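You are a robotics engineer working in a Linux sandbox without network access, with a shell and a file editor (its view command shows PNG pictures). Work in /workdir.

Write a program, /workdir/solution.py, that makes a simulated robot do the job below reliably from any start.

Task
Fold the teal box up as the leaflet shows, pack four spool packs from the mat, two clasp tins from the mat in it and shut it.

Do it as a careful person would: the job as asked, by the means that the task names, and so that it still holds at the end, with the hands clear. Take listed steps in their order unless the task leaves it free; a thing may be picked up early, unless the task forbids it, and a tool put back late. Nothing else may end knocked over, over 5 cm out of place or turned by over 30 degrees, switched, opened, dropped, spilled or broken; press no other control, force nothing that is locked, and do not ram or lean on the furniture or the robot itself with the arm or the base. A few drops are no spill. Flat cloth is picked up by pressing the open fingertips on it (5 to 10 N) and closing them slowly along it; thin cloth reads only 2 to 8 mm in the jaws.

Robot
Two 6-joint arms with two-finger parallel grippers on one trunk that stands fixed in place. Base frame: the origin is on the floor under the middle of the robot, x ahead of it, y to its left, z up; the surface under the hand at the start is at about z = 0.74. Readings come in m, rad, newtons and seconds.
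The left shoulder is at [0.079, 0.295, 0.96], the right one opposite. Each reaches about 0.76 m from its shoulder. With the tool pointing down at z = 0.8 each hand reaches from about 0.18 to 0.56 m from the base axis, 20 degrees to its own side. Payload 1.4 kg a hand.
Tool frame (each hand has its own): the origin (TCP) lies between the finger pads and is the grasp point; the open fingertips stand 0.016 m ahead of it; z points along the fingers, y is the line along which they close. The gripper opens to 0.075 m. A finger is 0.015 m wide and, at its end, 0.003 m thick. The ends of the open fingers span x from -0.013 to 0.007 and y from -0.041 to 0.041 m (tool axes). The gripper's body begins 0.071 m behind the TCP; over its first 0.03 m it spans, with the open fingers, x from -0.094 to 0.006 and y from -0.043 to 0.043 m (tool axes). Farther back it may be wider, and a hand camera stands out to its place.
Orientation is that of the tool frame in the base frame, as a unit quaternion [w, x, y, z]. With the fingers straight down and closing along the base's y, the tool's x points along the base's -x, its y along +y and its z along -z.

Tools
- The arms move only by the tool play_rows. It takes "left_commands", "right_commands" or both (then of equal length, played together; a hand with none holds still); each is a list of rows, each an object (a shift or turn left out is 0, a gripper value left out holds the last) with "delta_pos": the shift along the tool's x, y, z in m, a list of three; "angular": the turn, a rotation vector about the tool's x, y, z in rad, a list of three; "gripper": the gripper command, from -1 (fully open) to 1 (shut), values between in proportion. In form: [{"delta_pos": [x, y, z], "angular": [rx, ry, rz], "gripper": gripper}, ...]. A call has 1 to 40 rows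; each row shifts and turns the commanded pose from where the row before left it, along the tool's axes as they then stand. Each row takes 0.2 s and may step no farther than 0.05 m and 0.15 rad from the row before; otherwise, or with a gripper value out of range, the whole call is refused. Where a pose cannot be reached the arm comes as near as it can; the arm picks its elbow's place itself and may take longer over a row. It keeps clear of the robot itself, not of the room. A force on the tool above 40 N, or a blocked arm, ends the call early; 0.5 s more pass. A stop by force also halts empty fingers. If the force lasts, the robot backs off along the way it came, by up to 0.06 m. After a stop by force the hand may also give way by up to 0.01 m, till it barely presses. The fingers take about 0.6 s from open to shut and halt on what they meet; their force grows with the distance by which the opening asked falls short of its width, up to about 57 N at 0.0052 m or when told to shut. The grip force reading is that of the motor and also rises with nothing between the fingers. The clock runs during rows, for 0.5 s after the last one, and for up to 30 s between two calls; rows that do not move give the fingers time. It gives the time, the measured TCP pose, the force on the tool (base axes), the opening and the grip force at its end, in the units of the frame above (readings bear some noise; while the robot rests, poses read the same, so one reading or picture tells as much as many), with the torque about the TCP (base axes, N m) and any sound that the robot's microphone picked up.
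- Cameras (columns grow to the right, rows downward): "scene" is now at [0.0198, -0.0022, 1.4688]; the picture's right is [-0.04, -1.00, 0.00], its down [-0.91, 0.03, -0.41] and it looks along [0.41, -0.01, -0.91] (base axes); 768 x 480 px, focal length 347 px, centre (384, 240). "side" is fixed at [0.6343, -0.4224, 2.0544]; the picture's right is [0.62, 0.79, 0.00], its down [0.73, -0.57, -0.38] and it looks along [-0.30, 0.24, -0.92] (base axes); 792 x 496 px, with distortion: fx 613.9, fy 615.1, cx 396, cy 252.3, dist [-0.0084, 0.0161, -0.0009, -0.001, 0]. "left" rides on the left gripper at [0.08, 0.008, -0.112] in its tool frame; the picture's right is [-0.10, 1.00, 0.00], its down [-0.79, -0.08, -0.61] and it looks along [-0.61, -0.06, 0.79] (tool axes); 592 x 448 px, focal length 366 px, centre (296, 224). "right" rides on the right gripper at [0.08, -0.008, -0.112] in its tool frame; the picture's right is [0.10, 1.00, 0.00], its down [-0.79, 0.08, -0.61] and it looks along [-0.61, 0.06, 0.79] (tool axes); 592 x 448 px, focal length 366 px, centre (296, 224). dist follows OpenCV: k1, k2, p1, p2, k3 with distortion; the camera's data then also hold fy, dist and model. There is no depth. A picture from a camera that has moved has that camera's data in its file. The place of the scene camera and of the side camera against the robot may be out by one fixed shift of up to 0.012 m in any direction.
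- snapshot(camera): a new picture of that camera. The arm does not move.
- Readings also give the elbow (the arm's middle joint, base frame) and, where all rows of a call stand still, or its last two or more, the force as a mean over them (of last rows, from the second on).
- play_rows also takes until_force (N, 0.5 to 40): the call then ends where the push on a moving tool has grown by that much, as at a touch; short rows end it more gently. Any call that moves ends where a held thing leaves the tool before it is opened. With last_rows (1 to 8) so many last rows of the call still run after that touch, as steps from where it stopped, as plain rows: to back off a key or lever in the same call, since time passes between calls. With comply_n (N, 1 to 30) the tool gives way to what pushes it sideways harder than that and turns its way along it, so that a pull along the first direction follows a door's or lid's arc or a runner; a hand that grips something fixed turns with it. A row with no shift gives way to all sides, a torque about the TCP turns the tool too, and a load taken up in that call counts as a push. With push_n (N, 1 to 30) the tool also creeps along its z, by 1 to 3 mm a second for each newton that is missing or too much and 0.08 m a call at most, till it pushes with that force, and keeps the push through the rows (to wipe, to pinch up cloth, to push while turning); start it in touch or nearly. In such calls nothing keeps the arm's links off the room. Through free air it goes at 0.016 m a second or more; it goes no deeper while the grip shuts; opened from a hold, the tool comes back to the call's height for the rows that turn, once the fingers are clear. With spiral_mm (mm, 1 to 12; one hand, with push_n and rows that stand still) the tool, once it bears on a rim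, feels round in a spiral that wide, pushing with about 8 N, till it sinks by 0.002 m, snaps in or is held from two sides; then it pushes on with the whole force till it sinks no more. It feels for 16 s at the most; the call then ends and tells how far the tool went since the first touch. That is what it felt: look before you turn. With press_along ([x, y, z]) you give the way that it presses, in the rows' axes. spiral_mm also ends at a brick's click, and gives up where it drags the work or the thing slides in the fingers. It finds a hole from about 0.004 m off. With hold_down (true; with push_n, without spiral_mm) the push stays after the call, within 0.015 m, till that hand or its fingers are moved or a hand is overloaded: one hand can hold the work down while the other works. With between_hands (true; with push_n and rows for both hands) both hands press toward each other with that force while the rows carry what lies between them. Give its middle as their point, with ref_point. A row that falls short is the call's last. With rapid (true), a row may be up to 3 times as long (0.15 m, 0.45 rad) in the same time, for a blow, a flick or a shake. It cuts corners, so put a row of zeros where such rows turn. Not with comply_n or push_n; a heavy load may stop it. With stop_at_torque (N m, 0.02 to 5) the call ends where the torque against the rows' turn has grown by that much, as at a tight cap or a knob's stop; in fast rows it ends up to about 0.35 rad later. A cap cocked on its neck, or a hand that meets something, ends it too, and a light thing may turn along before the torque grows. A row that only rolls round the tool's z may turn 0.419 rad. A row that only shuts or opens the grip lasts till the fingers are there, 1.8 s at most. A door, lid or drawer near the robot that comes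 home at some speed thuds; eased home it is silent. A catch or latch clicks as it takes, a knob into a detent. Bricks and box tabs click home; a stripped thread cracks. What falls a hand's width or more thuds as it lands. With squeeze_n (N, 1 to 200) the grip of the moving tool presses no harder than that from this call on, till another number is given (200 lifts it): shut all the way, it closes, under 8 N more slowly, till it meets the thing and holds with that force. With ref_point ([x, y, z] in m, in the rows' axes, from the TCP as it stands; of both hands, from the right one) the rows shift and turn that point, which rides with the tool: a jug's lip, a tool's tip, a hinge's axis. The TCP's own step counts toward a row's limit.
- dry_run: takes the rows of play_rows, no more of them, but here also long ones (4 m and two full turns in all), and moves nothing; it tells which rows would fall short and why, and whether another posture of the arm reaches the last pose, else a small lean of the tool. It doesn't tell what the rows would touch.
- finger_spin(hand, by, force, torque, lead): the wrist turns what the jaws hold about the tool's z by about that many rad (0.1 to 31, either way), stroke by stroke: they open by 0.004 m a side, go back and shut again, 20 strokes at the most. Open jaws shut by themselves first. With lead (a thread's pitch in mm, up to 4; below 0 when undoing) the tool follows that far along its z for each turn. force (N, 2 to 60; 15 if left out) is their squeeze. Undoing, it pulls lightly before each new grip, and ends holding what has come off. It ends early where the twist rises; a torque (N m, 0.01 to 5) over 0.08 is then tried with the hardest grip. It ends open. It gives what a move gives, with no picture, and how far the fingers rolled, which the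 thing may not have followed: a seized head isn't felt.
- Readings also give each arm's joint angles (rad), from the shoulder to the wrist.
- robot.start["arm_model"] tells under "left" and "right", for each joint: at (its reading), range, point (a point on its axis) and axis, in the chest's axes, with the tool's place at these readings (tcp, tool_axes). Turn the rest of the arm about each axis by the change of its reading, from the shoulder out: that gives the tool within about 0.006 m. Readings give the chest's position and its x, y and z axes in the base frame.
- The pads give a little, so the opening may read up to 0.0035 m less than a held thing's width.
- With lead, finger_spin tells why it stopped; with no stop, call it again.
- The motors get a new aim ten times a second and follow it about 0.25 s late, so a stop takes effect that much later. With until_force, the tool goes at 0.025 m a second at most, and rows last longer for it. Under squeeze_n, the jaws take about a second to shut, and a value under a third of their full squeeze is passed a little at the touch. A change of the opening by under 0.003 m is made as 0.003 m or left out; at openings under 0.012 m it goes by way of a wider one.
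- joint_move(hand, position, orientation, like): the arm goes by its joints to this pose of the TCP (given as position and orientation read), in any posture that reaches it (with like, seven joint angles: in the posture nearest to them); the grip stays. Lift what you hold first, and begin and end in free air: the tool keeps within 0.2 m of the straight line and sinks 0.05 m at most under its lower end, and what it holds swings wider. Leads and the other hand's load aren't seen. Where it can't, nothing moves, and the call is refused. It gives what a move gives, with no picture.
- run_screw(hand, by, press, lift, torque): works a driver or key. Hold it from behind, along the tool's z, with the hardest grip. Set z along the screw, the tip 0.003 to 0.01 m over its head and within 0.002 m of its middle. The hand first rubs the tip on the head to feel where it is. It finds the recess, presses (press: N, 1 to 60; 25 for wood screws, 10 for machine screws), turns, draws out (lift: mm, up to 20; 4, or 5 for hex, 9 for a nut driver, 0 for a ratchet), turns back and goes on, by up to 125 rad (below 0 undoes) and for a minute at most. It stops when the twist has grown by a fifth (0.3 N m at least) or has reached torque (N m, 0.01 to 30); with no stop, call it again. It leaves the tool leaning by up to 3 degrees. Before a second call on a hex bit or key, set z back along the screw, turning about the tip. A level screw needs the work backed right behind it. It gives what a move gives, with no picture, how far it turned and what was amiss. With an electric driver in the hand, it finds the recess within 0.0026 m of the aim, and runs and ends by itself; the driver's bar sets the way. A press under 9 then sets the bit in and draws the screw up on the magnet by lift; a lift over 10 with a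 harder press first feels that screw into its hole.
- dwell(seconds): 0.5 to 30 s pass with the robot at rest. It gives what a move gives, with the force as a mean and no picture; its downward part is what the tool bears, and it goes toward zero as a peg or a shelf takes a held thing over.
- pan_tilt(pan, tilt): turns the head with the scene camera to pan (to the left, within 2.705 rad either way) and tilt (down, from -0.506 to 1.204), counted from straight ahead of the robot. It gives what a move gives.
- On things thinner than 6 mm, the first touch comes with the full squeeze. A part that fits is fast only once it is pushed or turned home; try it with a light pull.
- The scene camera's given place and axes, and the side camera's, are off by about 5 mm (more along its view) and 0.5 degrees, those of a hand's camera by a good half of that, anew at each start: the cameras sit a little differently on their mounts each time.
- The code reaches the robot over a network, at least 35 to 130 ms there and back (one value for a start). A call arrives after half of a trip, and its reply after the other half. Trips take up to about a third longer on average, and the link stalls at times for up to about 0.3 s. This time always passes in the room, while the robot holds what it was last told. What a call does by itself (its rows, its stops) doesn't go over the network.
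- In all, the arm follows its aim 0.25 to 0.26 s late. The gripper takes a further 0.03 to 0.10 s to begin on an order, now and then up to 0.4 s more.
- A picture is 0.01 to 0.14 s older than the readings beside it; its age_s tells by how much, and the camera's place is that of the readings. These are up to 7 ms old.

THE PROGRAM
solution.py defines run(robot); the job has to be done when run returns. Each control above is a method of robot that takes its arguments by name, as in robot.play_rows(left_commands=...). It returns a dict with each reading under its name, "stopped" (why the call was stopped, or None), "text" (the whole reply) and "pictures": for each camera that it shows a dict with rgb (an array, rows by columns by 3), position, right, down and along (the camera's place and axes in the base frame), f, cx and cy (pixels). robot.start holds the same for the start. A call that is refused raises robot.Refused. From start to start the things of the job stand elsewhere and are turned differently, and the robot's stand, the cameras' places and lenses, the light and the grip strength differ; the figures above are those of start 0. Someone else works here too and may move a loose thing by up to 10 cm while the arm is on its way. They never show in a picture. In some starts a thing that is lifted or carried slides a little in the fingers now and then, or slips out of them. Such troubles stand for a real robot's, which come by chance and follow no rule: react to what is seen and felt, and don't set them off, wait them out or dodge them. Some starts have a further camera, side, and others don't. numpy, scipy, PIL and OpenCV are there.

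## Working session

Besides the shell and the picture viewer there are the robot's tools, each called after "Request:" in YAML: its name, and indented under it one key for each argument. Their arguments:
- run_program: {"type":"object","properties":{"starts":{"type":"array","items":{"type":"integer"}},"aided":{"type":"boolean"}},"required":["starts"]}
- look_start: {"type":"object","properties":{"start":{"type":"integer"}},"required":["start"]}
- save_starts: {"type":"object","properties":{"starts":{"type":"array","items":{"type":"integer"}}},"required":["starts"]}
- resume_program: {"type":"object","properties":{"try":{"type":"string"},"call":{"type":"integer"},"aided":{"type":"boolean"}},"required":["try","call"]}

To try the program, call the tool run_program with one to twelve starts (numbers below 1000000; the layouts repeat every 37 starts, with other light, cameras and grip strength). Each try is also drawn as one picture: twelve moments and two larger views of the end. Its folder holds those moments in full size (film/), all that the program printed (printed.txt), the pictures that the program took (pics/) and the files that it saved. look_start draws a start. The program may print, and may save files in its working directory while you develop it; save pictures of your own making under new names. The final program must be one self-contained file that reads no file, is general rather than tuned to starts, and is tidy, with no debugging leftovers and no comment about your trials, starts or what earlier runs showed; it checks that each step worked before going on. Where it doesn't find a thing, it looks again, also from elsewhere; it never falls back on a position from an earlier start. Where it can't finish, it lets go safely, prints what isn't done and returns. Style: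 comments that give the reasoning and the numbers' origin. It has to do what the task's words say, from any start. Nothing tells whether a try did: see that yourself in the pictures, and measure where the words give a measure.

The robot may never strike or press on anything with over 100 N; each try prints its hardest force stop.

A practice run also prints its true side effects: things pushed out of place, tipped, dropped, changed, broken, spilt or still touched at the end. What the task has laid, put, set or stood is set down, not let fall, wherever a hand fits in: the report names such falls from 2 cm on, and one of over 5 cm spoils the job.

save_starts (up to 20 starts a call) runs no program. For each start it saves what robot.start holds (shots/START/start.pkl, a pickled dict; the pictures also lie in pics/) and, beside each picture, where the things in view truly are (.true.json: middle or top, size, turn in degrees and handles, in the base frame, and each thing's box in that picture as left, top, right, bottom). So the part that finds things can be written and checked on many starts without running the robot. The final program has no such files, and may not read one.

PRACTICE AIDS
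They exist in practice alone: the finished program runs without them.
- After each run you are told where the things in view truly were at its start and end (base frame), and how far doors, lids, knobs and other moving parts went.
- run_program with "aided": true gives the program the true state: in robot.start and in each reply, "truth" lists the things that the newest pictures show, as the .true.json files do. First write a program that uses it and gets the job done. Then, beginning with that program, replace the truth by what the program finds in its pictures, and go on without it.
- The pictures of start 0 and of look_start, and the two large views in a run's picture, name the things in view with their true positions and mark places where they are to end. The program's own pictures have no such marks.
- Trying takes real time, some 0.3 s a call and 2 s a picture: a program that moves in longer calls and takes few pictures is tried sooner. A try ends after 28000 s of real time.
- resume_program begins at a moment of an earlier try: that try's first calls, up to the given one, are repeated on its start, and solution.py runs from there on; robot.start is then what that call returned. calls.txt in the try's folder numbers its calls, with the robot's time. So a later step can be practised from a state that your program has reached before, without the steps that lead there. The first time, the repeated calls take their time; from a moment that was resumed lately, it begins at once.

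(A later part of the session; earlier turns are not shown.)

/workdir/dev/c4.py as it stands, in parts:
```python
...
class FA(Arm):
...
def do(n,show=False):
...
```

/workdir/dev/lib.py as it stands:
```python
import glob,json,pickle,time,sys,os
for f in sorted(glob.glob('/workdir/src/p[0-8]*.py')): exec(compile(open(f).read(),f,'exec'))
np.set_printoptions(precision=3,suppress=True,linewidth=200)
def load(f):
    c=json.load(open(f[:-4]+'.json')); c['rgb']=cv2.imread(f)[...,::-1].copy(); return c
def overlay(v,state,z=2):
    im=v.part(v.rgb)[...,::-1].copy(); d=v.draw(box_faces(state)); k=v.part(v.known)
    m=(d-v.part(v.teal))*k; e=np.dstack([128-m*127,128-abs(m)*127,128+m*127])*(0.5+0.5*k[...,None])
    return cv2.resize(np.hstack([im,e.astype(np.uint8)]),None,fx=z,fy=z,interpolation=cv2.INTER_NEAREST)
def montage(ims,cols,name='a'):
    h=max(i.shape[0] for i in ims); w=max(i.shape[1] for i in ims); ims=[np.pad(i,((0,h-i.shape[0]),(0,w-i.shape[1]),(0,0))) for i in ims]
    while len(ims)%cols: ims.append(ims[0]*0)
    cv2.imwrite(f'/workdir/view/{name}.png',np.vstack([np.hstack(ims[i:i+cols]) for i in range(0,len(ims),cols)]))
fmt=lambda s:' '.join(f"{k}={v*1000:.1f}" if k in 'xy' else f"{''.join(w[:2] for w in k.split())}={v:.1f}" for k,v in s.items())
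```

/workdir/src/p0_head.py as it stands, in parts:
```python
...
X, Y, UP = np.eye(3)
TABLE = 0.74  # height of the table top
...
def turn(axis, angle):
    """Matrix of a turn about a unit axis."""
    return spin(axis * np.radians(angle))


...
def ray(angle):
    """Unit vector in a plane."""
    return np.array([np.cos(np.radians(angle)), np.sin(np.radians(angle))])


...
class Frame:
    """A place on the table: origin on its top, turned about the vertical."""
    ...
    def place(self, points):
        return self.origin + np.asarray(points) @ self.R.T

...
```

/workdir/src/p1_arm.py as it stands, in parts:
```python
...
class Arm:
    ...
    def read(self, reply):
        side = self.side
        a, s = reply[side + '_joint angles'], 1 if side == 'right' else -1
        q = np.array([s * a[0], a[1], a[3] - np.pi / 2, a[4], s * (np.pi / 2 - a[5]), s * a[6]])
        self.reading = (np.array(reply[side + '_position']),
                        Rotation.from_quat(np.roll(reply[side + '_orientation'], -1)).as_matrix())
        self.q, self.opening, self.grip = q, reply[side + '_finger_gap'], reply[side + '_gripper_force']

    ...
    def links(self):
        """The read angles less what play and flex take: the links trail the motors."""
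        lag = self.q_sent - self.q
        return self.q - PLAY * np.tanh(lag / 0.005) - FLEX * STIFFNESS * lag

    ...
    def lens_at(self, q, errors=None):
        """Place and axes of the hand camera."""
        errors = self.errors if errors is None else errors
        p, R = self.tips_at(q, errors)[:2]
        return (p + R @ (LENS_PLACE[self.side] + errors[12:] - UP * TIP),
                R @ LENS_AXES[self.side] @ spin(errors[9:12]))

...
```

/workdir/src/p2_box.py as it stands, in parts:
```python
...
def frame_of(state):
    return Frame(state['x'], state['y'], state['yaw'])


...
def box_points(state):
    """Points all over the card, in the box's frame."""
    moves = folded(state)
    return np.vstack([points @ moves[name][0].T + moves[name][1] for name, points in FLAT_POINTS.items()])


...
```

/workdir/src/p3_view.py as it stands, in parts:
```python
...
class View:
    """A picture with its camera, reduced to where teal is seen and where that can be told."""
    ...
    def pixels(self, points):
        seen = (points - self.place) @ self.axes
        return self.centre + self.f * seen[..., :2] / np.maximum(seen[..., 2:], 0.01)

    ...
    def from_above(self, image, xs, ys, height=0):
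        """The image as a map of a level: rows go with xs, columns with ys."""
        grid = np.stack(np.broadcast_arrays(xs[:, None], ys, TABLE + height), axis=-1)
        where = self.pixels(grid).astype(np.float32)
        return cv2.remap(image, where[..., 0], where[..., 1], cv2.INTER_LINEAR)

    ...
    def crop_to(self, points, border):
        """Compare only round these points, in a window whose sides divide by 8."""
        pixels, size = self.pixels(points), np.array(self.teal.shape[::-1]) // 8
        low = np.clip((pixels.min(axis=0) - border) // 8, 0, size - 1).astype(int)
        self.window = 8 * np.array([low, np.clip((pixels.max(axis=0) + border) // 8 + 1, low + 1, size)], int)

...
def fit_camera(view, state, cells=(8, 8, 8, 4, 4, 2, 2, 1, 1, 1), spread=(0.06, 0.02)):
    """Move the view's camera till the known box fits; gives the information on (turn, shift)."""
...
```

```bash
cd /workdir; cat dev/f11.py dev/f13.py dev/e44.py | cut -c1-260; echo ------; cat dev/f12.py dev/f14.py dev/e46.py; grep -n "^def run" -A14 runs/083_start9/solution.py | tail -16 | cut -c1-250
```

```text
def hold(c,x,lean,g,dz=0):
    """tips for a thing whose foot's middle is c"""
    R=leaned(x,lean); return (c+UP*(0.007+dz)+R[:,2]*[1,1,0]*0.007,R,g)
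def pick(b,h,c,x,lean,w,up):
    go=lambda t,**kw: b.go(**{h:t},**kw); A=b.arm[h]; g=min(0.075,w+0.02)
    b.jgo(**{h:hold(c,x,lean,g,0.075)}); go(hold(c,x,lean,g,0.032)); e=A.pose()[0]-A.goal[0]; c=c-e*0.7
    go(hold(c,x,lean,g),v=0.008); go([hold(c,x,lean,0)]*4,gv=1,squeeze_n=20); go(hold(c,x,lean,0,up),v=0.012)
def put(b,h,c,x,lean,w,up):
    go=lambda t,**kw: b.go(**{h:t},**kw); A=b.arm[h]
    go(hold(c,x,lean,0,up),v=0.02)
    if up>0.03: go(hold(c,x,lean,0,0.034),v=0.01)
    e=A.pose()[0]-A.goal[0]; c=c-e*0.7
    go(hold(c,x,lean,0),v=0.005); g=A.gap_now+0.009; A.gap=g
    go([hold(c,x,lean,g)]*3+[hold(c,x,lean,g,0.075)],squeeze_n=200,v=0.012)
def item(b,name,near):
    T=[t for t in b.last['truth'] if t['name']==name]
    if not T: return np.array(near),0
    t=min(T,key=lambda t:np.hypot(*(np.array(t['centre'])-near)[:2])); return np.r_[t['centre'][:2],t['foot_top_z'][0]],t['yaw']
def sync(b,h):
    A=b.arm[h]; p,R=A.cmd; res=lambda:((A.qcmd-A.q-FRIC*A.dir)*1000).round(); r0=res(); t0=b.last['clock']
    if type(b.r.r).__name__=='Mock': return
    b.last=r=b.r.joint_move(hand=h,position=p.tolist(),orientation=np.roll(Rot.from_matrix(R).as_quat(),1).tolist())
    for X in b.arm.values(): X.read(r)
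    0 and print('sync',h,r0,res(),'%.1f s'%(r['clock']-t0),[(k,v) for k,v in r.items() if k not in KNOWN and not k.startswith(('left_','right_'))])
def get(b,h,name,c,x,lean,w,up):
    for k in range(3):
        b.jgo(**{h:hold(c,x,lean,0.075,0.075)}); sync(b,h); c1,yaw=item(b,name,c)
        if type(b.r.r).__name__=='Mock': c1=c
        elif w>0.05: x=min((Rz(D(yaw+a))@[1,0,0] for a in(90,270)),key=lambda y:-y@x)
        c=c1; pick(b,h,c,x,lean,w,up)
        if b.arm[h].gap_now>0.03 or type(b.r.r).__name__=='Mock': return
def run(robot):
    b,mock=begin(robot,'088',334)
    if mock: b.r.r.place(Frame(0.399,-0.160,D(5)))
    B=true_frame(b); X=np.array([-1.,0,0]); S=np.array([0.37,0.02,ZT])
    for name,c,yaw,lean,w,slot in(('spool pack',(0.368,0.173),-96,10,0.058,(0.04,-0.05)),('spool pack',(0.371,0.267),-87,10,0.058,(-0.04,-0.05)),('spool pack',(0.456,0.171),-85,10,0.058,(0.04,-0.002)),('spool pack',(0.459,0.265),-93,10,0.058,(-0.04,-0.002)),('
        get(b,'left',name,np.r_[c,0.745],Rz(D(yaw+90))@X,lean,w,0.05); x=X; l=27 if w<0.05 else 0
        put(b,'left',S,x,lean,w,0.05); b.jgo(left=([0.33,0.25,0.86],DOWN))
        get(b,'right',name,S,x,l,w,0.07); B=true_frame(b); put(b,'right',B.p(*slot,0.003),-B.v,l,w,0.07); c,_=item(b,name,B.p(*slot,0)); print(b.n,'slot',(B.R.T@(c-B.o)*1000).round(),b.truth()[:14])
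        b.jgo(right=([0.33,-0.2,0.92],DOWN))
    b.jgo(right=([0.36,-0.2,0.98],leaned(X,20),0)); sync(b,'right'); sync(b,'left'); b.jgo(right=([0.38,-0.48,0.98],leaned(X,20),0)); print(b.n,'packed')
    B=true_frame(b); K=sweep(b,B,35); shut(b,true_frame(b),K)
    b.jgo(left=PARK['left'],right=PARK['right']); b.snap('scene'); b.jgo(right=PARK['right']); print(b.truth()); b.last=b.r.dwell(seconds=20); print(b.truth())
------
def sweep(b,B,a0,lean=22):
    h='right'; K=Crease(B.p(-0.01,-0.0865,0),-B.v,-B.u,0.0443,lean); go=lambda x,**kw: b.go(right=x,**kw)
    def at(a,off=0,f=1):
        bw=min(90,a-max(0,a-50)*0.2); el=np.interp(a,(35,90,150),(65,68,58)); m=max(a,el); s=np.interp(a,(100,155),(0.022,0.06))
        O=chain(bw,a-bw)-s*cs(m)+(0.004+off)*cs(m-90); t=el-90; return two(K,O-cs(t)*0.0015,O+cs(t)*0.0015,Fo=f*cs(a+90))
    W=[at(a,f=1.5) for a in np.linspace(a0,100,14)]
    p=B.p(-0.04,0.006,0.032); R=expm(-B.u*D(-40))@leaned(-B.u,10); R=R if R[:,2]@B.v<0 else expm(B.u*D(-40))@leaned(-B.u,10); pin(b,'left',p,R,9)
    b.jgo(right=at(a0+8,0.09,0)); go([at(a0,0.03,0),at(a0,0,0)]); tell2(b,K,'behind',h)
    for k in(0,7): go(W[k:k+7]); tell2(b,K,'sweep',h)
    for a in(115,130): go([at(x,f=2.5) for x in np.linspace(a-15,a,4)]); tell2(b,K,'down%d'%a,h)
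    p,R=b.L.goal[:2]; b.go(left=[(p,R),(p+UP*0.035+B.v*0.045,R),(p+UP*0.06+B.v*0.15,R)],v=0.02); tell2(b,K,'left off',h)
    for a in(143,155): go([at(x,f=2.5) for x in np.linspace(a-12,a,4)]); tell2(b,K,'down%d'%a,h)
    return K
def shut(b,B,K,u=0,lean=15):
    h='left'; A=b.L; C=Crease(B.p(u,0.0865,0),B.v,-B.u,0.06,lean); LH=np.array([-0.173,0.055]); dp=np.zeros(3)
    def at(al,ph,fi=1,fo=0,off=0,r=0.028):
        c=LH+0.163*cs(al); I=c-0.016*cs(al)+(0.002+off)*cs(al+90); O=c+r*cs(al-ph)+(0.002+off)*cs(al-ph+90); return two(C,I,O,fi*cs(al-90),fo*cs(al-ph-90))
    def go(t,tag,k=0.8,**kw):
        nonlocal dp
        b.go(left=(t[0]+dp,)+t[1:],**kw); e=t[0]-A.pose()[0]; dp=np.clip(dp+k*e,-0.025,0.025); tell2(b,C,tag+' e%s'%(e*1000).round().astype(int),h)
    t=at(32,68,0,0,0.012); b.jgo(left=(t[0]+UP*0.03+B.v*0.03,)+t[1:3]); go(t,'near',v=0.008); go(at(31,70,0.7,0),'take',v=0.008)
    back=lambda O,t=-15,f=0:two(K,np.array(O)-cs(t)*0.0015,np.array(O)+cs(t)*0.0015,Fo=(-f,0))
    p,R=b.R.goal[:2]; b.go(right=[(p+UP*0.025-B.v*0.02,R),back((0.03,0.09)),back((0.02,0.035)),back((0.006,0.035))]); tell2(b,K,'backstop','right'); B=true_frame(b)
    for al,ph,fo in((30,85,1.5),(29,100,3),(27,115,5),(22,116,5),(17,112,5),(13,108,5),(10,103,4)):
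        go(at(al,ph,1,fo,r=0.028 if al>14 else 0.022),'tuck%d,%d'%(al,ph),right=back((0.005,0.035),f=fo*0.7),v=0.006,gv=0.005)
    for al,f in((10,2),(6,3),(2,4),(0,6),(0,9)):
        I=LH+0.147*cs(al)+[0,0.002]; t=np.interp(al,(2,10),(-12,-25)); go(two(C,I,I+0.06*cs(t),(0,-f)),'press%d'%al,k=0.5,right=back((0.005,0.035),f=3),v=0.006,gv=0.008)
    b.go(left=[b.L.goal[:2]+(0.06,b.L.wr)]*15)
    b.go(left=two(C,I+[0,0.07],I+[0,0.07]+0.06*cs(t)),right=[back((0.03,0.035)),back((0.04,0.12))]); tell2(b,C,'off',h)
def shut(b,B,K,u=0,lean=15):
    h='left'; A=b.L; C=Crease(B.p(u,0.0865,0),B.v,-B.u,0.06,lean); LH=np.array([-0.173,0.055]); dp=np.zeros(3)
    def at(al,ph,fi=1,fo=0,off=0,r=0.028,oo=0):
        c=LH+0.163*cs(al); I=c-0.016*cs(al)+(0.002+off)*cs(al+90); O=c+r*cs(al-ph)+(0.002+off+oo)*cs(al-ph+90); return two(C,I,O,fi*cs(al-90),fo*cs(al-ph-90))
    def go(t,tag,k=0.5,**kw):
        nonlocal dp
        b.go(left=(t[0]+dp,)+t[1:],**kw); e=t[0]-A.pose()[0]; dp=np.clip(dp+k*e,-0.012,0.012); tell2(b,C,tag+' e%s'%(e*1000).round().astype(int),h)
    t=at(32,68,0,0,0.012); b.jgo(left=(t[0]+UP*0.03+B.v*0.03,)+t[1:3]); sync(b,h); go(t,'near',v=0.008); go(at(31,70,0.7,0),'take',v=0.008)
    back=lambda O,t=-15,f=0:two(K,np.array(O)-cs(t)*0.0015,np.array(O)+cs(t)*0.0015,Fo=(-f,0))
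    p,R=b.R.goal[:2]; b.go(right=[(p+UP*0.025-B.v*0.02,R),back((0.03,0.09)),back((0.02,0.035)),back((0.006,0.035))]); tell2(b,K,'backstop','right'); B=true_frame(b)
    for al,ph,fo,r in((29,85,1.5,0.028),(26,100,3,0.028),(22,108,4,0.028),(18,108,4,0.028),(14,106,4,0.025),(11,102,3,0.02)):
        go(at(al,ph,1,fo,r=r),'tuck%d,%d'%(al,ph),right=back((0.005,0.035),f=fo*0.7),v=0.006,gv=0.005)
    I=LH+0.147*cs(10)+[0,0.002]; go(two(C,I,I+0.05*cs(-13),(0,-1.5)),'free',right=back((0.005,0.035),f=2),v=0.006,gv=0.005)
    for al,f in((6,2),(2,3),(0,5),(0,8)):
        I=LH+0.147*cs(al)+[0,0.002]; go(two(C,I,I+0.05*cs(-13),(0,-f)),'press%d'%al,k=0.3,right=back((0.005,0.035),f=3),v=0.006,gv=0.008); print(b.last.get('heard'))
    b.go(left=[b.L.goal[:2]+(b.L.gap,b.L.wr)]*15); b.snap('scene'); b.snap('left'); b.snap('right')
    p,R=b.L.goal; b.go(left=[(p,R),(p+UP*0.04,R)],v=0.004); tell2(b,C,'off',h); b.snap('left')
    b.go(right=[back((0.03,0.035)),back((0.04,0.12))],v=0.004); tell2(b,C,'off',h)
def run(robot):
    b,mock=begin(robot,'093',500); X=np.array([-1.,0,0])
    if mock: b.r.r.place(Frame(0.399,-0.160,D(5))); b.jgo(right=([0.38,-0.48,0.98],leaned(X,20),0)); sweep(b,true_frame(b),35)
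    B=true_frame(b); K=Crease(B.p(-0.01,-0.0865,0),-B.v,-B.u,0.0443,22); shut(b,B,K)
    b.jgo(left=PARK['left'],right=PARK['right']); b.snap('scene'); b.jgo(right=PARK['right']); print(b.truth()); b.last=b.r.dwell(seconds=20); print(b.truth())
482:def run(robot):
483-    b,mock=begin(robot,'070',237); h='right'; A=b.R
484-    if mock: b.r.r.place(Frame(0.400,-0.223,D(9)))
485-    else: unpin(b,'left')
486-    b.jgo(left=PARK['left'])
487-    tot=lambda: ang(b,'inner wall')+ang(b,'wall top')
488-    b.jgo(right=(b.R.goal[0]+UP*0.02,b.R.goal[1]))
489-    carry(b,'right',true_frame(b),Frame(0.39,-0.15,D(5)),wall=81); B=true_frame(b)
490-    handover(b,Crease(B.p(-0.02,0.1396,0),B.v,-B.u,0.0577,20),Crease(B.p(0.052,0.1396,0),B.v,-B.u,0.0606,0)); a=tot(); rise(b,h,0.04); B=true_frame(b)
491-    C=Crease(B.p(-0.0965,-0.035,0),-B.u,-B.v,0.053,24); brace(b,'right',C)
492-    def front(u=0): B=true_frame(b); return Crease(B.p(u,0.0865,0),B.v,-B.u,0.0598,20)
493-    over(b,'left',front(-0.02),a or 22)
494-    tuck(b,'left',front(),ang(b,'front wall') or 50)
495-    unbrace(b,'right',C); b.jgo(right=PARK['right'],left=PARK['left']); b.snap('scene'); b.jgo(right=PARK['right']); print(b.n,b.truth())
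```

```bash
cd /workdir; for r in 058 059 063 067; do echo "== $r"; awk '/^def run/{n=NR} {l[NR]=$0} END{for(i=n;i<=NR;i++)print l[i]}' runs/${r}_start9/solution.py | cut -c1-230; done; grep -l -i "drag" dev/*.py; grep -h -A9 "^def drag" dev/*.py | head -24 | cut -c1-220; cut -c1-170 runs/059_start9/printed.txt | head -60
```

```text
== 058
def run(robot):
    b,mock=begin(robot,'042',44); h='right'
    if mock: b.r.r.place(Frame(0.365,-0.149,0))
    def wing(s): B=true_frame(b); return Crease(B.p(0.092*s,-0.235,0),B.u*s,-B.v,0.0447)
    trial(b,h,wing(1),0.022,20,14,4,18,True)
    trial(b,h,wing(1),0.008,20,14,4,24,False); rise(b,h)
    trial(b,h,wing(-1),0.022,17,14,4,18,True)
    trial(b,h,wing(-1),0.008,17,14,4,24,False); rise(b,h)
== 059
def run(robot):
    b,mock=begin(robot,'057',56); h='right'; A=b.R
    if mock: b.r.r.place(Frame(0.369,-0.150,0))
    def far(): B=true_frame(b); return Crease(B.p(0.0965,0,0),B.u,-B.v,0.053)
    def wing(s): B=true_frame(b); return Crease(B.p(0.092*s,-0.235,0),B.u*s,-B.v,0.0447)
    erect(b,h,far(),17,46,dbg=4,first=mock)
    for s,name in((1,'left lid wing'),(-1,'right lid wing')):
        crack(b,h,wing(s)); tm=most(A,wing(s),45); print('tmax',tm)
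        valley(b,h,wing(s),ang(b,name) or 8,min(tm,40)); erect(b,h,wing(s),ang(b,name) or 20,tm,dbg=5)
== 063
def run(robot):
    b,mock=begin(robot,'059',103); h='right'; A=b.R
    if mock: b.r.r.place(Frame(0.406,-0.152,0))
    def wall(s): B=true_frame(b); return Crease(B.p(0.0965*s,0,0),B.u*s,-B.v,0.053)
    def wing(s): B=true_frame(b); return Crease(B.p(0.092*s,-0.235,0),B.u*s,-B.v,0.0447)
    for C,th,top in((lambda:wing(-1),52,170),(lambda:wing(1),76,170),(lambda:wall(1),77,166),(lambda:wall(-1),76,166)):
        tm=most(A,C(),30); print('tmax',tm); flatten(b,h,C(),th,top,tm,dbg=6)
    carry(b,h,true_frame(b),Frame(0.40,-0.19,0),wall=88)
== 067
def run(robot):
    b,mock=begin(robot,'066',173); h='right'; A=b.R
    if mock: b.r.r.place(Frame(0.385,-0.186,0))
    def wall(s): B=true_frame(b); return Crease(B.p(0.0965*s,0,0),B.u*s,-B.v,0.053)
    def wing(s): B=true_frame(b); return Crease(B.p(0.092*s,-0.235,0),B.u*s,-B.v,0.0447)
    carry(b,h,true_frame(b),Frame(0.40,-0.21,D(-8)),wall=81)
    bend(b,h,wall(1),80,60); bend(b,h,wing(1),82,58,r=0.022)
    for su,sv,k in((1,-1,1),(-1,-1,1),(-1,1,1),(1,1,1),(1,1,2)): ear(b,h,true_frame(b),su,sv,k=k)
dev/e6.py
dev/e7.py
dev/f2.py
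def drag(b,h,B,T,at=(0,0),tilt=20,N=12,mu=0.35):
    A=b.arm[h]; R=B.R.T@lean(h,(B.p(*at,0)+T.p(*at,0))/2,tilt); R=Rz(-(T.a-B.a)/2)@R; down=np.r_[0,0,-N,0,0,0]
    b.jgo(**{h:(B.p(*at,0.07),B.R@R,0.075)})
    b.go(**{h:[(B.p(*at,0.01),B.R@R),(B.p(*at,-0.002),B.R@R),(B.p(*at,-0.002),B.R@R,0.075,down)]},v=0.008)
    p0,R0=A.pose(); goal=(T.o+T.R@B.R.T@(p0-B.o),T.R@B.R.T@R0); p,Rn=p0,R0; cp,cR=A.goal
    for k in range(3):
        d=(goal[0]-p)*[1,1,0]; a=rotvec(goal[1]@Rn.T)[2]; n=np.hypot(np.linalg.norm(d),0.12*a)
        if n<0.005: break
        wr=down+mu*N*np.r_[d,0,0,0.12**2*a]/n
        b.go(**{h:[(cp,cR,0.075,wr),(cp+d,Rz(a)@cR,0.075,wr)]},v=0.01,w=0.04)
59  erect d5 z3 t-3 g57/4 H-4 N10 [370 -150 0] ls=17
60  erect d-7 z6 t-2 g43/6 H-5 N3 [368 -150 0] ls=22
61  erect d-15 z13 t-2 g30/8 H-0 N2 [367 -150 0] ls=32
62  erect d-16 z28 t-3 g16/16 H3 N2 [367 -150 0] ls=53
63  erect d-2 z39 t-1 g5/53 H7 N5 [373 -149 0] ls=89 rs=76
64  top d27 z26 t47 g5/53 H-2 N8 [369 -146 -1] lbe=-3 lfe=-3 ls=137 rs=76
65    off d22 z74 t-1 g43/0 H-1 N-4 [381 -143 -1] ls=77 rs=76
69 shut d25 z3 t-2 g72/11 H12 N18 [382 -143 0] ls=77
70  crack d22 z2 t14 g57/0 H7 N12 [381 -143 -1] llw=7 ls=77
71    off d25 z15 t1 g78/0 H-10 N1 [381 -143 -1] llw=7 ls=77
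tmax 45
74 shut d-1 z3 t-3 g45/10 H-2 N15 [381 -143 -1] llw=9 ls=77
75  valley d-1 z4 t41 g43/10 H1 N15 [379 -143 -1] llw=52 ls=77
76    off d7 z14 t0 g78/0 H-12 N1 [380 -143 0] llw=25 ls=77
79  erect d2 z3 t-2 g43/2 H5 N10 [380 -144 0] llw=27 ls=76
   ! 80 stopped in row 6 (right hand): the held thing left the tool; the commanded pose is now the measured one
80  erect d-10 z14 t-2 g24/5 H2 N0 [376 -145 0] llw=40 ls=76
   ! 81 stopped in row 6 (right hand): the held thing left the tool; the commanded pose is now the measured one
81  erect d0 z29 t-3 g8/8 H1 N1 [373 -145 0] llw=75 ls=76
82  erect d1 z30 t-1 g8/10 H9 N6 [373 -145 0] llw=76 ls=76
83  top d20 z16 t45 g5/53 H1 N6 [375 -146 0] llw=135 ls=76
84    off d23 z69 t-1 g43/0 H-1 N-4 [395 -147 0] llw=76 ls=76
88 shut d15 z3 t-3 g57/4 H-0 N21 [398 -148 0] llw=76 rs=76
89  crack d13 z3 t15 g55/0 H9 N24 [398 -148 0] llw=76 rs=76
90    off d16 z12 t0 g78/0 H-5 N-3 [398 -148 0] llw=76 rs=76
tmax 35
93 shut d1 z3 t-4 g44/14 H-0 N14 [398 -148 0] llw=76 rs=76
94  valley d-1 z5 t36 g44/9 H10 N17 [398 -148 0] llw=76 rlw=39 rs=76
95    off d5 z11 t1 g78/0 H-6 N-3 [397 -148 -1] llw=76 rlw=16 rs=76
98  erect d3 z3 t-3 g45/0 H5 N19 [397 -149 0] llw=76 rlw=11 rs=76
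99  erect d-8 z8 t-2 g29/10 H3 N3 [398 -149 0] llw=76 rlw=20 rs=76
100  erect d-12 z26 t-2 g12/28 H2 N2 [402 -150 -1] llw=76 rlw=49 rs=76
101  erect d-5 z28 t0 g11/25 H7 N8 [409 -150 -1] llw=76 rlw=54 rs=76
102  top d16 z35 t37 g10/20 H5 N9 [409 -150 -1] llw=76 rlw=94 rs=76
103    off d24 z73 t-0 g43/0 H0 N-4 [406 -152 0] llw=76 rlw=52 rs=76
```

```bash
cd /workdir; cat > dev/c5.py <<'E'
exec(open('/workdir/dev/lib.py').read())
ims=[]
for n in (0,13,23,29):
    log=pickle.load(open(f'/workdir/runs/097_start{n}/log.pkl','rb')); v=View(log[0][1])
    T=json.load(open(f'/workdir/shots/{n}/pics/000_scene.true.json'))['things']; m=[t for t in T if t['name']=='mat'][0]['centre']
    c=v.pixels(np.array(m)).astype(int); ims.append(cv2.resize(v.rgb[c[1]-60:c[1]+60,c[0]-50:c[0]+50,::-1],None,fx=3.6,fy=3.6,interpolation=cv2.INTER_CUBIC))
for n in (0,13,23,29):
    log=pickle.load(open(f'/workdir/runs/097_start{n}/log.pkl','rb')); e=[e for e in log if e[0]=='item'][0]; ims.append(cv2.resize(e[5]['rgb'][:,110:482,::-1],(360,432)))
montage(ims,4)
E
python3 dev/c5.py
```

```text
Traceback (most recent call last):
  File "/workdir/dev/c5.py", line 5, in <module>
    T=json.load(open(f'/workdir/shots/{n}/pics/000_scene.true.json'))['things']; m=[t for t in T if t['name']=='mat'][0]['centre']
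                                                                                   ~~~~~~~~~~~~~~~~~~~~~~~~~~~~~~~~~~^^^
IndexError: list index out of range
```

```bash
cd /workdir; cat >> dev/lib.py <<'E'
def things(n):
    th={}
    for f in glob.glob(f'/workdir/shots/{n}/pics/*.true.json'):
        for t in json.load(open(f))['things']: th[t['name'],tuple(t.get('centre',t.get('top',[])))]=t
    return list(th.values())
E
sed -i "s|T=json.load.*m=\[t.*|m=np.mean([t['centre'] for t in things(n) if t['name'] in ('spool pack','clasp tin')],0)|" dev/c5.py; python3 dev/c5.py
```

```text
(no output)
```

View /workdir/view/a.png

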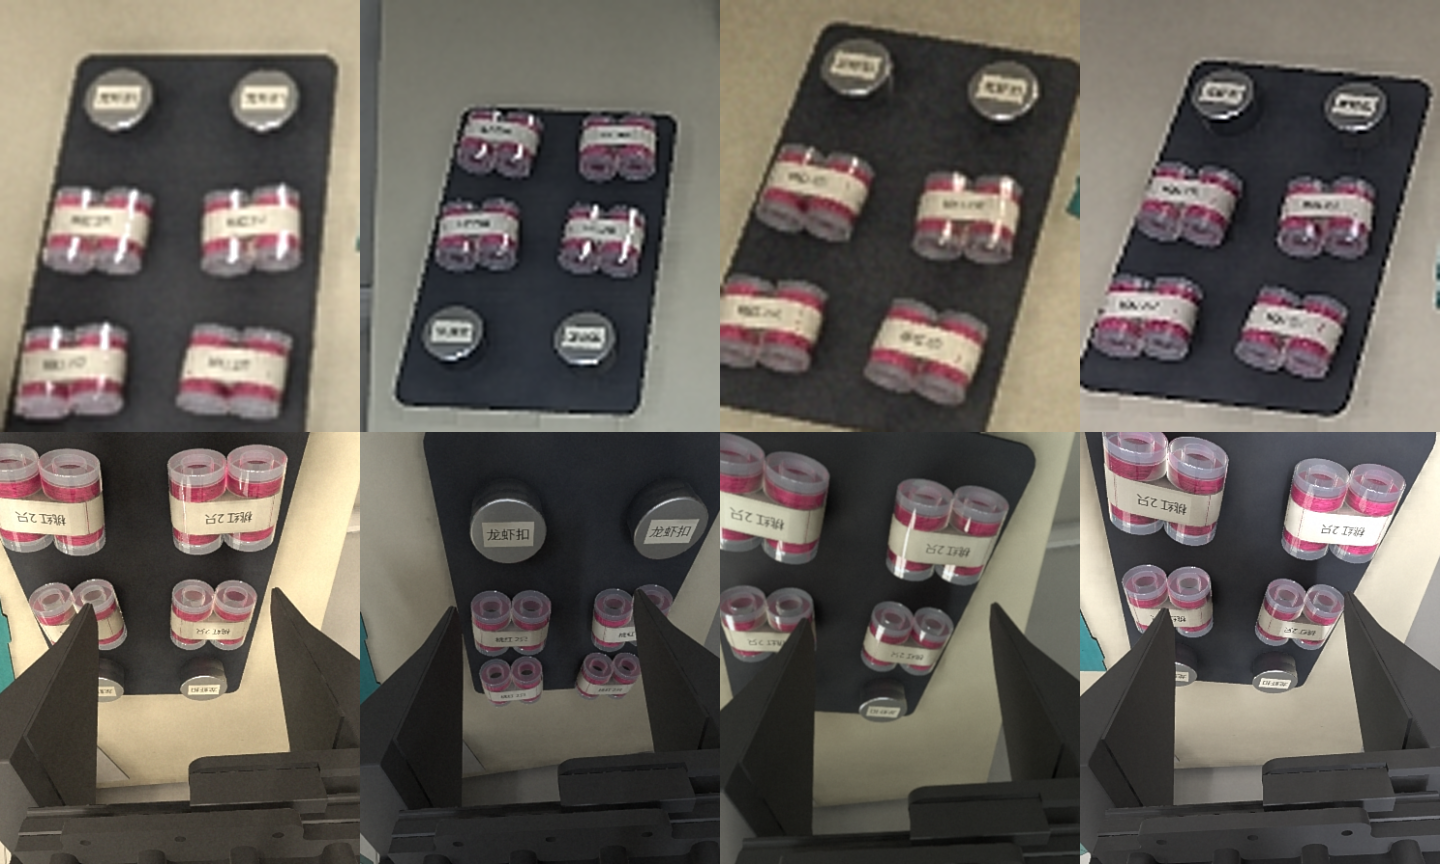

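```bash
cd /workdir; cat > src/p4_items.py <<'E'


# ---------------------------------------------------------------------- items

def pinkness(rgb):
    """About 0.4 on the spools' thread, 0.1 at most on all else."""
    r, g, b = np.moveaxis(rgb.astype(np.float32), -1, 0)
    return (r - g) / (r + g + b + 30)


def lightness(rgb):
    """A logarithm, so that contrasts are the same in sun and shade."""
    return np.log(rgb.astype(np.float32).mean(axis=-1) + 20)


def spool_marks(along):
    """Points on the upper side of a pack's two spools (0.029 across, side by side along x)."""
    return [(middle + 0.0135 * np.sin(a), y, 0.0145 + 0.0135 * np.cos(a))
            for middle in (-0.0145, 0.0145) for a in (-0.8, 0, 0.8) for y in along]


def border_marks(x, y, z, count):
    """Points along a rectangle of these half sides."""
    steps = np.linspace(-0.75, 0.75, count)
    return [(a * x, b * y, z) for s in (-1, 1) for k in steps for a, b in ((s, k), (k, s))]


# A thing is told by a feature that is high at some marks on it and low at others: a pack by
# the thread that shows on both sides of its band, a tin by its label on the grey lid, the mat
# by its rim. It is gripped across x. least is half of the contrast that it has in good light.
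Kind = namedtuple('Kind', 'width height feature high low least')
PACK = Kind(0.058, 0.029, pinkness, spool_marks((-0.0135, 0.0135)),
            spool_marks((-0.006, 0, 0.006)) + [(x, y, 0.022) for x in (-0.036, 0.036) for y in (-0.0135, 0.0135)], 0.09)
TIN = Kind(0.043, 0.023, lightness, border_marks(0.0105, 0.0055, 0.023, 3),
           [(*ray(a) * (0.0185, 0.0125), 0.023) for a in range(15, 360, 30)], 0.15)
MAT = Kind(0.27, 0.005, lightness, border_marks(0.141, 0.094, 0, 6), border_marks(0.129, 0.082, 0.005, 6), 0.2)
Item = namedtuple('Item', 'kind x y yaw foot')


def match(view, kind, xs, ys, yaws, foot):
    """Contrast between a kind's high and low marks, for each turn and place."""
    distance = np.linalg.norm(view.place - (xs.mean(), ys.mean(), TABLE))
    image = cv2.GaussianBlur(kind.feature(view.rgb), (0, 0), 0.001 * view.f / distance)
    scores = []
    for yaw in yaws:
        high, low = (np.array([view.from_above(image, xs + x, ys + y, foot + z)
                               for x, y, z in np.array(marks) @ turn(UP, yaw).T]) for marks in (kind.high, kind.low))
        scores.append(high.mean(axis=0) - low.mean(axis=0) - low.std(axis=0) - 0.5 * high.std(axis=0))
    return np.array(scores)


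def pinpoint(view, item, within):
    """The item's best fit near where it was thought to be, and its contrast there."""
    for reach, turns in ((within, 18), (within / 4, 6)):
        steps = np.linspace(-1, 1, 13)
        xs, ys, yaws = item.x + steps * reach, item.y + steps * reach, item.yaw + steps[::2] * turns
        scores = match(view, item.kind, xs, ys, yaws, item.foot)
        k, i, j = np.unravel_index(scores.argmax(), scores.shape)
        item = item._replace(x=xs[i], y=ys[j], yaw=yaws[k])
    return item, scores.max()


def find(view, kind, count, xs, ys, foot_at, taken=()):
    """Up to count things of a kind, best first, but none where one is taken already."""
    yaws = np.arange(0, 180, 15)
    scores = match(view, kind, xs, ys, yaws, MAT.height * (kind is not MAT))
    best, found = scores.max(axis=0), []
    for other in taken:
        best[np.hypot(xs[:, None] - other.x, ys - other.y) < 0.036] = -1
    for _ in range(count + 2):
        i, j = np.unravel_index(best.argmax(), best.shape)
        found.append(pinpoint(view, Item(kind, xs[i], ys[j], yaws[scores[:, i, j].argmax()], foot_at(xs[i], ys[j])), 0.008))
        best[np.hypot(xs[:, None] - xs[i], ys - ys[j]) < 0.036] = -1
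    return [item for item, score in sorted(found, key=lambda fit: -fit[1])[:count] if score > kind.least]
E
cat > dev/c6.py <<'E'
exec(open('/workdir/dev/c4.py').read().split("if __name__")[0])
for n in map(int,sys.argv[1:]):
    box,er=do(n); log=pickle.load(open(f'/workdir/runs/097_start{n}/log.pkl','rb')); v=View(log[0][1]); v.crop_to(frame_of(box).place(box_points(box)),8); fit_camera(v,box,(2,2,1,1,1),(0.009,0.007))
    pickle.dump((box,er,v.place,v.axes),open(f'/tmp/w/cal{n}.pkl','wb'))
E
(python3 dev/c6.py 0 7 13 9 >/dev/null &  python3 dev/c6.py 16 23 26 29 >/dev/null; wait)
cat > dev/c7.py <<'E'
exec(open('/workdir/dev/c4.py').read().split("if __name__")[0])
for n in (0,7,13,16,23,26,29,9):
    box,er,pl,ax=pickle.load(open(f'/tmp/w/cal{n}.pkl','rb')); log=pickle.load(open(f'/workdir/runs/097_start{n}/log.pkl','rb')); v=View(log[0][1],pl,ax)
    T=things(n); tb=[t for t in T if t['name']=='teal box'][0]; F=Frame(*tb['centre'][:2],tb['yaw']-180); G=frame_of(box)
    tr=lambda name:[G.place((np.array(t['centre'])-F.origin)@F.R) for t in T if t['name']==name]
    t=time.time(); xs,ys=np.arange(box['x']-0.14,box['x']+0.18,0.004),np.arange(-0.3,0.42,0.004)
    m=find(v,MAT,1,xs[::2],ys[::2],lambda x,y:0); P=find(v,PACK,5,xs,ys,lambda x,y:0.005); I=find(v,TIN,3,xs,ys,lambda x,y:0.005,P[:4]); t=time.time()-t
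    s=f'{n} {t:.1f}s mat {[(int(k.x*1e3),int(k.y*1e3),int(k.yaw),round(float(pinpoint(v,k,0.002)[1]),2)) for k in m]}\n'
    arm=FA('left'); arm.errors=er['left']; e=[e for e in log if e[0]=='item'][0]; arm.q,arm.q_sent=e[2:4]; h=View(e[5],*arm.lens_at(arm.links()))
    for it in P+I:
        c=min(tr('spool pack' if it.kind is PACK else 'clasp tin'),key=lambda c:np.hypot(c[0]-it.x,c[1]-it.y)); i2,s2=pinpoint(h,it,0.012)
        s+=' %s%.0f,%.0f/%.2f|%.0f,%.0f,%.0f/%.2f'%('P' if it.kind is PACK else 'T',(it.x-c[0])*1e3,(it.y-c[1])*1e3,pinpoint(v,it,0.002)[1],(i2.x-c[0])*1e3,(i2.y-c[1])*1e3,i2.yaw-it.yaw,s2)
    print(s)
E
python3 dev/c7.py
```

```text
0 0.8s mat []
 P-3,1/0.16|-2,1,2/0.18 P-4,2/0.14|-4,-1,0/0.16 P-3,2/0.12|-3,-1,0/0.08 P-1,1/0.09|-2,3,6/0.04 T0,5/0.31|-3,11,24/0.06 T-1,7/0.29|-4,3,-2/0.26
7 1.0s mat [(471, 67, -4, 0.75)]
 P-2,2/0.13|-4,4,2/0.26 P-3,2/0.12|-4,0,0/0.08 P-1,3/0.10|-4,2,2/0.10 P-0,3/0.09|-4,3,2/0.07 T0,6/0.36|-4,3,8/0.26 T1,6/0.33|-4,3,2/0.18
13 1.0s mat [(520, 134, 169, 0.6)]
 T-1,2/0.44|-5,-0,2/0.39 T-1,-1/0.40|-5,-1,0/0.20
16 0.8s mat [(506, 154, -2, 0.8)]
 P-1,0/0.12|-4,2,2/0.03 P-2,2/0.10|-5,-1,0/0.04 P1,2/0.10|-4,3,2/0.11 P-1,1/0.09|-4,0,0/0.13 T0,5/0.39|-4,0,12/0.33 T2,5/0.36|-4,4,6/0.23
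23 0.8s mat [(470, 117, 161, 0.7)]
 P-0,0/0.17|2,1,2/0.19 P1,0/0.15|2,-1,-2/0.15 P2,-0/0.13|4,-2,0/0.07 P2,-0/0.10|4,-1,2/0.03 T4,4/0.36|5,1,6/0.30 T4,2/0.35|17,6,22/-0.02
26 1.0s mat []
 P1,4/0.12|-2,3,2/0.13 P2,3/0.11|-1,4,4/0.08 P4,3/0.10|-2,17,-4/0.01 T3,4/0.34|-3,1,-18/0.29 T3,5/0.32|-3,1,4/0.24 T-79,-22/0.25|-79,-20,12/0.05
29 0.9s mat [(568, 206, 165, 0.59)]
 P2,0/0.14|-2,1,2/0.13 P3,-1/0.14|-0,-1,0/0.19 P3,-2/0.13|-1,-2,-2/0.06 T4,2/0.45|-3,8,24/-0.12 T4,1/0.43|-2,-1,2/0.35 T-77,34/0.16|-80,33,24/0.21
9 1.3s mat [(459, 217, -2, 0.66)]
 P-1,-0/0.14|-1,-0,2/0.09 P-2,-1/0.12|-2,0,0/0.15 P0,3/0.11|-0,1,0/0.04 P-1,-1/0.10|-0,2,2/0.01 T1,5/0.43|-1,1,14/0.27 T-1,5/0.40|-2,1,-12/0.30
```

```bash
cd /workdir; cat > dev/c8.py <<'E'
exec(open('/workdir/dev/c4.py').read().split("if __name__")[0]); ims=[]
for n,kind in ((7,PACK),(23,PACK),(13,TIN)):
    box,er,pl,ax=pickle.load(open(f'/tmp/w/cal{n}.pkl','rb')); log=pickle.load(open(f'/workdir/runs/097_start{n}/log.pkl','rb')); v=View(log[0][1],pl,ax)
    xs,ys=np.arange(box['x']-0.14,box['x']+0.18,0.004),np.arange(-0.3,0.42,0.004); P=find(v,kind,2,xs,ys,lambda x,y:0.005)
    arm=FA('left'); arm.errors=er['left']; e=[e for e in log if e[0]=='item'][0]; arm.q,arm.q_sent=e[2:4]; h=View(e[5],*arm.lens_at(arm.links()))
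    for w in (h,v):
        it=pinpoint(w,P[0],0.012)[0]; g=np.arange(-0.04,0.04,0.0002); F=Frame(it.x,it.y,it.yaw)
        px=w.pixels(F.place(np.stack(np.broadcast_arrays(g[None],g[:,None],0.005+kind.height),-1))).astype(np.float32); im=cv2.remap(w.rgb[...,::-1].copy(),px[...,0],px[...,1],cv2.INTER_LINEAR)
        for k in range(0,400,50): im[k,::4]=255; im[::4,k]=255
        ims.append(im)
        if kind is PACK: print((pinkness(im[...,::-1])[::10,[110,130,150,250,270,290]].mean(1)*100).astype(int))
montage(ims[::2]+ims[1::2],3)
E
python3 dev/c8.py
```

```text
[ 1  2  1  1  1  1  1  1  1  2  1  1  3 30 21 30  2  2  1  2  1  2  1  2  1 23 21 33 20  7  2  1  0  0  0  0  0  0  0  0]
[ 0  1  0  1  1  1  0  1  1  1  1  3  5 11 11 11  5  4  2  2  1  2  1  3  3  8 10 17 11 11  5  4  3  5  4  5  2  3  1  2]
[ 0  0  0  0  0  0  0  0  0  0  0  0  0 13 13 17  1  0  0  0  0  0  0  0  0  4 17 27 17 11  0  0  0  3  4  2  0  0  0  0]
[ 1  1  0  1  1  1  0  1  0  0  1  4  7 19 16 16  4  3  1  2  1  2  1  2  2 10 14 26 14 14  4  3  2  3  1  2  1  1  0  0]
```

View /workdir/view/a.png

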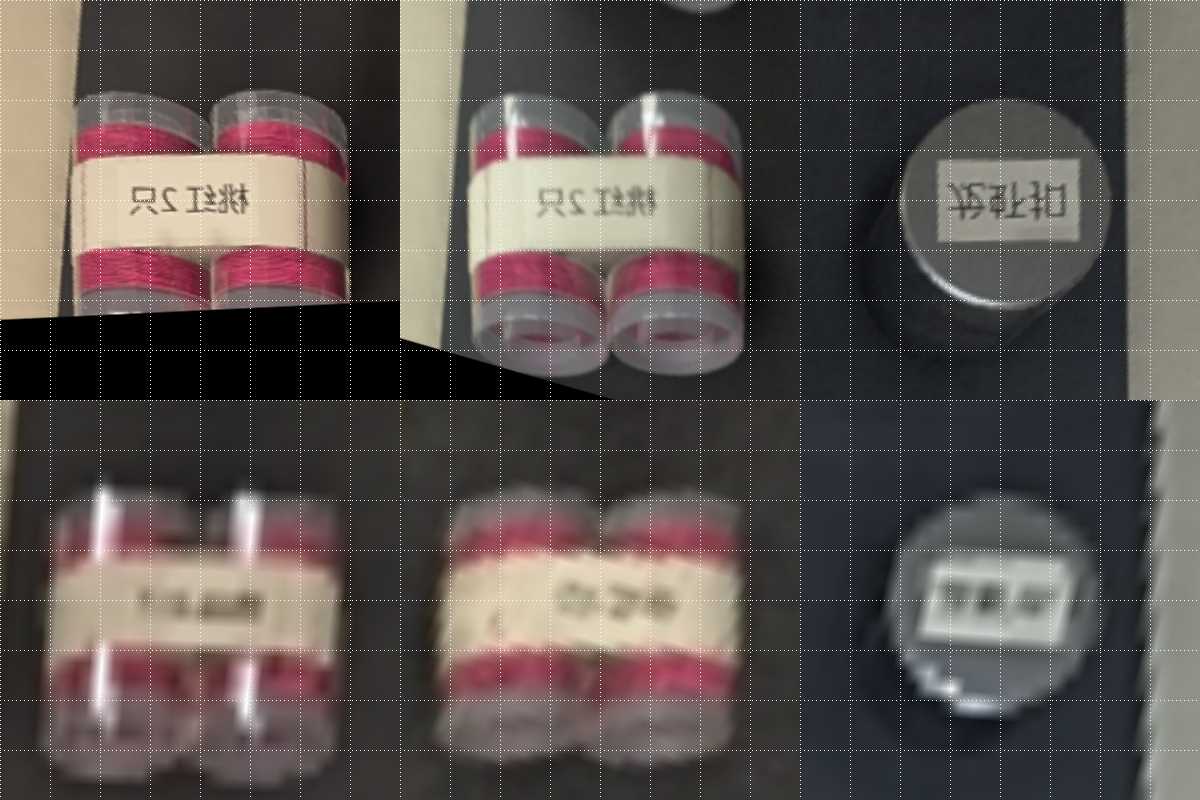

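```bash
cd /workdir; python3 - <<'E'
s=open('src/p4_items.py').read()
a=s.index('# A thing is told'); b=s.index('Item = namedtuple')
s=s[:a]+'''# A thing is told by a feature that is high at some marks on it and low at others: a pack by the
# thread that shows on both sides of its 0.019 band, a tin by the 0.028 x 0.016 label on its grey
# lid. It is gripped across its width, along x. least is half of the contrast that it usually has.
Kind = namedtuple('Kind', 'name width height feature high low least')
PACK = Kind('spool pack', 0.058, 0.029, pinkness, spool_marks((-0.0125, 0.0125)),
            spool_marks((-0.006, 0.006)) + [(x, y, 0.022) for x in (-0.035, 0.035) for y in (-0.0125, 0.0125)] * 2, 0.07)
TIN = Kind('clasp tin', 0.043, 0.023, lightness, border_marks(0.0115, 0.0058, 0.023),
           border_marks(0.0172, 0.0112, 0.023), 0.2)
'''+s[b:]
s=s.replace('''def border_marks(x, y, z, count):
    """Points along a rectangle of these half sides."""
    steps = np.linspace(-0.75, 0.75, count)
    return [(a * x, b * y, z) for s in (-1, 1) for k in steps for a, b in ((s, k), (k, s))]''','''def border_marks(x, y, z):
    """Points along a rectangle of these half sides."""
    return [(a * x, b * y, z) for s in (-1, 1) for k in (-0.7, 0, 0.7) for a, b in ((s, k), (k, s))]''')
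s=s.replace("for a in (-0.8, 0, 0.8)","for a in (-0.9, -0.3, 0.3, 0.9)").replace(" - 0.5 * high.std(axis=0)"," - 0.25 * high.std(axis=0)").replace("MAT.height * (kind is not MAT)","MAT")
s=s.replace("def pinkness","MAT = 0.005  # its thickness\n\n\ndef pinkness")
open('src/p4_items.py','w').write(s)
s=open('dev/c7.py').read()
s=s.replace("m=find(v,MAT,1,xs[::2],ys[::2],lambda x,y:0);","m=[];").replace("|%.0f,%.0f,%.0f/%.2f","|%.0f,%.0f/%.2f").replace("i2.yaw-it.yaw,","").replace("mat {[(int(k.x*1e3),int(k.y*1e3),int(k.yaw),round(float(pinpoint(v,k,0.002)[1]),2)) for k in m]}\\n","")
open('dev/c7.py','w').write(s)
E
python3 dev/c7.py; cut -c1-150 runs/093_start9/printed.txt | grep -n -i "down\|left off\|near\|take\|behind" | head; cut -c1-160 runs/096_start9/printed.txt | head -20
```

```text
0 0.8s  P-3,0/0.16|-2,0/0.17 P-3,3/0.12|-3,-0/0.16 P-2,3/0.09|-3,-0/0.10 P-1,3/0.08|-2,2/0.06 T-0,4/0.39|-2,11/0.08 T-2,5/0.39|-4,1/0.33
7 0.7s  P-2,4/0.11|-3,1/0.11 P-2,4/0.10|-3,3/0.26 P-0,4/0.10|-4,1/0.13 P-0,4/0.10|-4,4/0.09 T0,6/0.54|-4,1/0.32 T1,4/0.52|-4,2/0.23
13 0.7s  P-1,-1/0.09|-5,0/0.04 P1,2/0.08|-3,1/0.09 P0,2/0.07|-4,1/0.05 P-0,-0/0.07|-4,2/0.05 T-1,1/0.54|-4,1/0.44 T-1,-0/0.54|-4,1/0.23
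16 1.1s  P-1,2/0.11|-4,0/0.07 P-1,2/0.11|-3,2/0.05 P0,3/0.10|-4,3/0.13 P-0,2/0.09|-4,1/0.14 T-0,4/0.52|-5,-0/0.32 T1,4/0.50|-4,3/0.30
23 0.8s  P1,1/0.16|3,2/0.16 P1,0/0.15|3,0/0.15 P3,1/0.12|4,-1/0.09 P3,2/0.09|3,0/0.04 T4,3/0.47|5,-1/0.37 T4,3/0.46|14,10/-0.02
26 0.8s  P1,4/0.13|-2,3/0.15 P2,3/0.12|-2,3/0.09 P3,4/0.10|-2,2/0.06 P3,3/0.10|-4,16/0.02 T3,4/0.50|-3,1/0.30 T3,5/0.46|-4,2/0.38
29 0.7s  P2,-2/0.15|-1,1/0.12 P4,-1/0.14|0,-1/0.19 P4,-0/0.12|-0,-1/0.08 P3,-1/0.10|-2,-1/0.08 T3,1/0.62|-3,7/-0.02 T4,-0/0.56|-2,-2/0.43
9 0.7s  P-1,2/0.13|-1,1/0.11 P-2,1/0.12|-2,1/0.16 P0,2/0.12|-0,1/0.05 P-1,1/0.11|-0,1/0.03 T0,3/0.52|-1,1/0.33 T-1,4/0.51|-2,1/0.37
2:494 behind I167,102 O170,101 /41 H7 N-0 gap300 [400 -162 5] fw=90 iw=97 lf=61 rbe=90 rlw=92 rs=89 wt=82
5:497 down115 I-63,173 O-60,172 /41 H2 N4 gap77 [400 -162 5] fw=90 iw=97 l=29 lf=61 rbe=90 rlw=92 rs=89 wt=82
6:498 down130 I-84,148 O-81,146 /41 H2 N4 gap56 [400 -162 5] fw=90 iw=97 l=43 lf=61 rbe=90 rlw=92 rs=89 wt=82
7:499 left off I-84,147 O-82,146 /42 H1 N4 gap172 [400 -162 5] fw=90 iw=97 llw=87 l=43 lf=61 rlw=92 rs=89 wt=82
8:500 down143 I-94,122 O-91,120 /41 H2 N5 gap158 [400 -162 5] fw=90 iw=97 llw=88 l=56 lf=61 rlw=92 rs=89 wt=82
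9:501 down155 I-97,98 O-95,97 /41 H1 N5 gap156 [400 -162 4] bw=90 fw=90 iw=97 l=68 lf=61 rlw=92 rs=89 wt=82
10:503 take I-31,100 O7,88 /0 H-10 N-1 gap69 [400 -162 4] bw=90 fw=90 iw=97 l=73 lf=61 rlw=92 rs=89 wt=82
503 near e[-1  0 -2] I-56,147 O-4,138 /0 H14 N-4 gap46 [400 -162 4] fw=90 iw=97 llw=88 l=56 lf=62 rlw=92 rs=89 wt=82
504 take e[ 5 -6  3] I-42,129 O-3,121 /0 H-10 N2 gap59 [399 -161 5] fw=90 iw=97 llw=88 l=61 lf=63 rlw=92 rs=89 wt=82
505 backstop I3,36 O6,35 /40 H2 N-3 gap126 [399 -161 5] bw=90 fw=90 iw=97 lbe=90 l=61 lf=63 rbe=90 wt=82
506 tuck29,85 e[ 5 -7 10] I-39,117 O-5,103 /0 H-7 N1 gap137 [399 -161 5] bw=88 fw=90 iw=97 lbe=90 l=68 lf=76 rbe=90 wt=82
507 tuck26,100 e[ 0 -1  4] I-41,117 O-15,96 /1 H-5 N-1 gap129 [399 -161 5] bw=86 fw=90 iw=97 lbe=89 l=70 lf=97 rbe=90 wt=82
508 tuck22,108 e[-2  6 -8] I-44,120 O-24,96 /1 H2 N5 gap130 [399 -161 5] bw=86 fw=90 iw=97 lbe=89 l=68 lf=112 rbe=90 wt=82
509 tuck18,108 e[-2  8 -9] I-42,111 O-25,86 /1 H2 N6 gap132 [399 -161 5] bw=86 fw=90 iw=97 lbe=89 l=72 lf=115 rbe=90 wt=82
510 tuck14,106 e[ -3   7 -10] I-37,102 O-22,80 /3 H0 N5 gap136 [399 -161 5] bw=86 fw=90 iw=97 lbe=89 l=76 lf=117 rbe=90 wt=82
511 tuck11,102 e[-3  3  0] I-32,85 O-15,66 /3 H3 N-4 gap138 [399 -161 5] bw=87 fw=90 iw=97 lbe=89 l=82 lf=106 rbe=89 wt=82
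512 free e[-1 -1  4] I-28,79 O21,66 /0 H9 N1 gap124 [398 -159 5] bw=88 fw=90 iw=97 lbe=90 l=84 lf=92 rbe=89 wt=82
513 press6 e[ 3 -7  9] I-20,63 O29,53 /0 H-0 N4 gap121 [398 -158 5] bw=89 fw=90 iw=97 lbe=90 l=89 lf=91 rbe=91 rlw=92 wt=82
None
514 press2 e[ 4 -7 10] I-19,52 O30,42 /0 H0 N4 gap117 [398 -158 5] bw=90 fw=90 iw=97 lbe=90 l=92 lf=88 rbe=92 rlw=92 wt=82
None
515 press0 e[ 4 -7  6] I-19,51 O30,41 /0 H10 N7 gap112 [398 -158 5] bw=90 fw=90 iw=97 lbe=90 l=92 lf=88 rbe=92 rlw=92 wt=82
None
516 press0 e[ 3 -6  5] I-20,51 O29,41 /0 H9 N8 gap112 [398 -158 5] bw=90 fw=90 iw=97 lbe=90 l=92 lf=88 rbe=92 rlw=92 wt=82
None
521 off I-25,96 O24,86 /0 H0 N-5 gap128 [398 -158 5] bw=90 fw=90 iw=97 ls=90 l=92 lf=88 rlw=92 rs=90 wt=82
523 off I-26,98 O23,88 /0 H-1 N-5 gap158 [398 -157 5] bw=88 fw=90 iw=97 ls=90 l=94 lf=86 rlw=92 rs=90 wt=82
```

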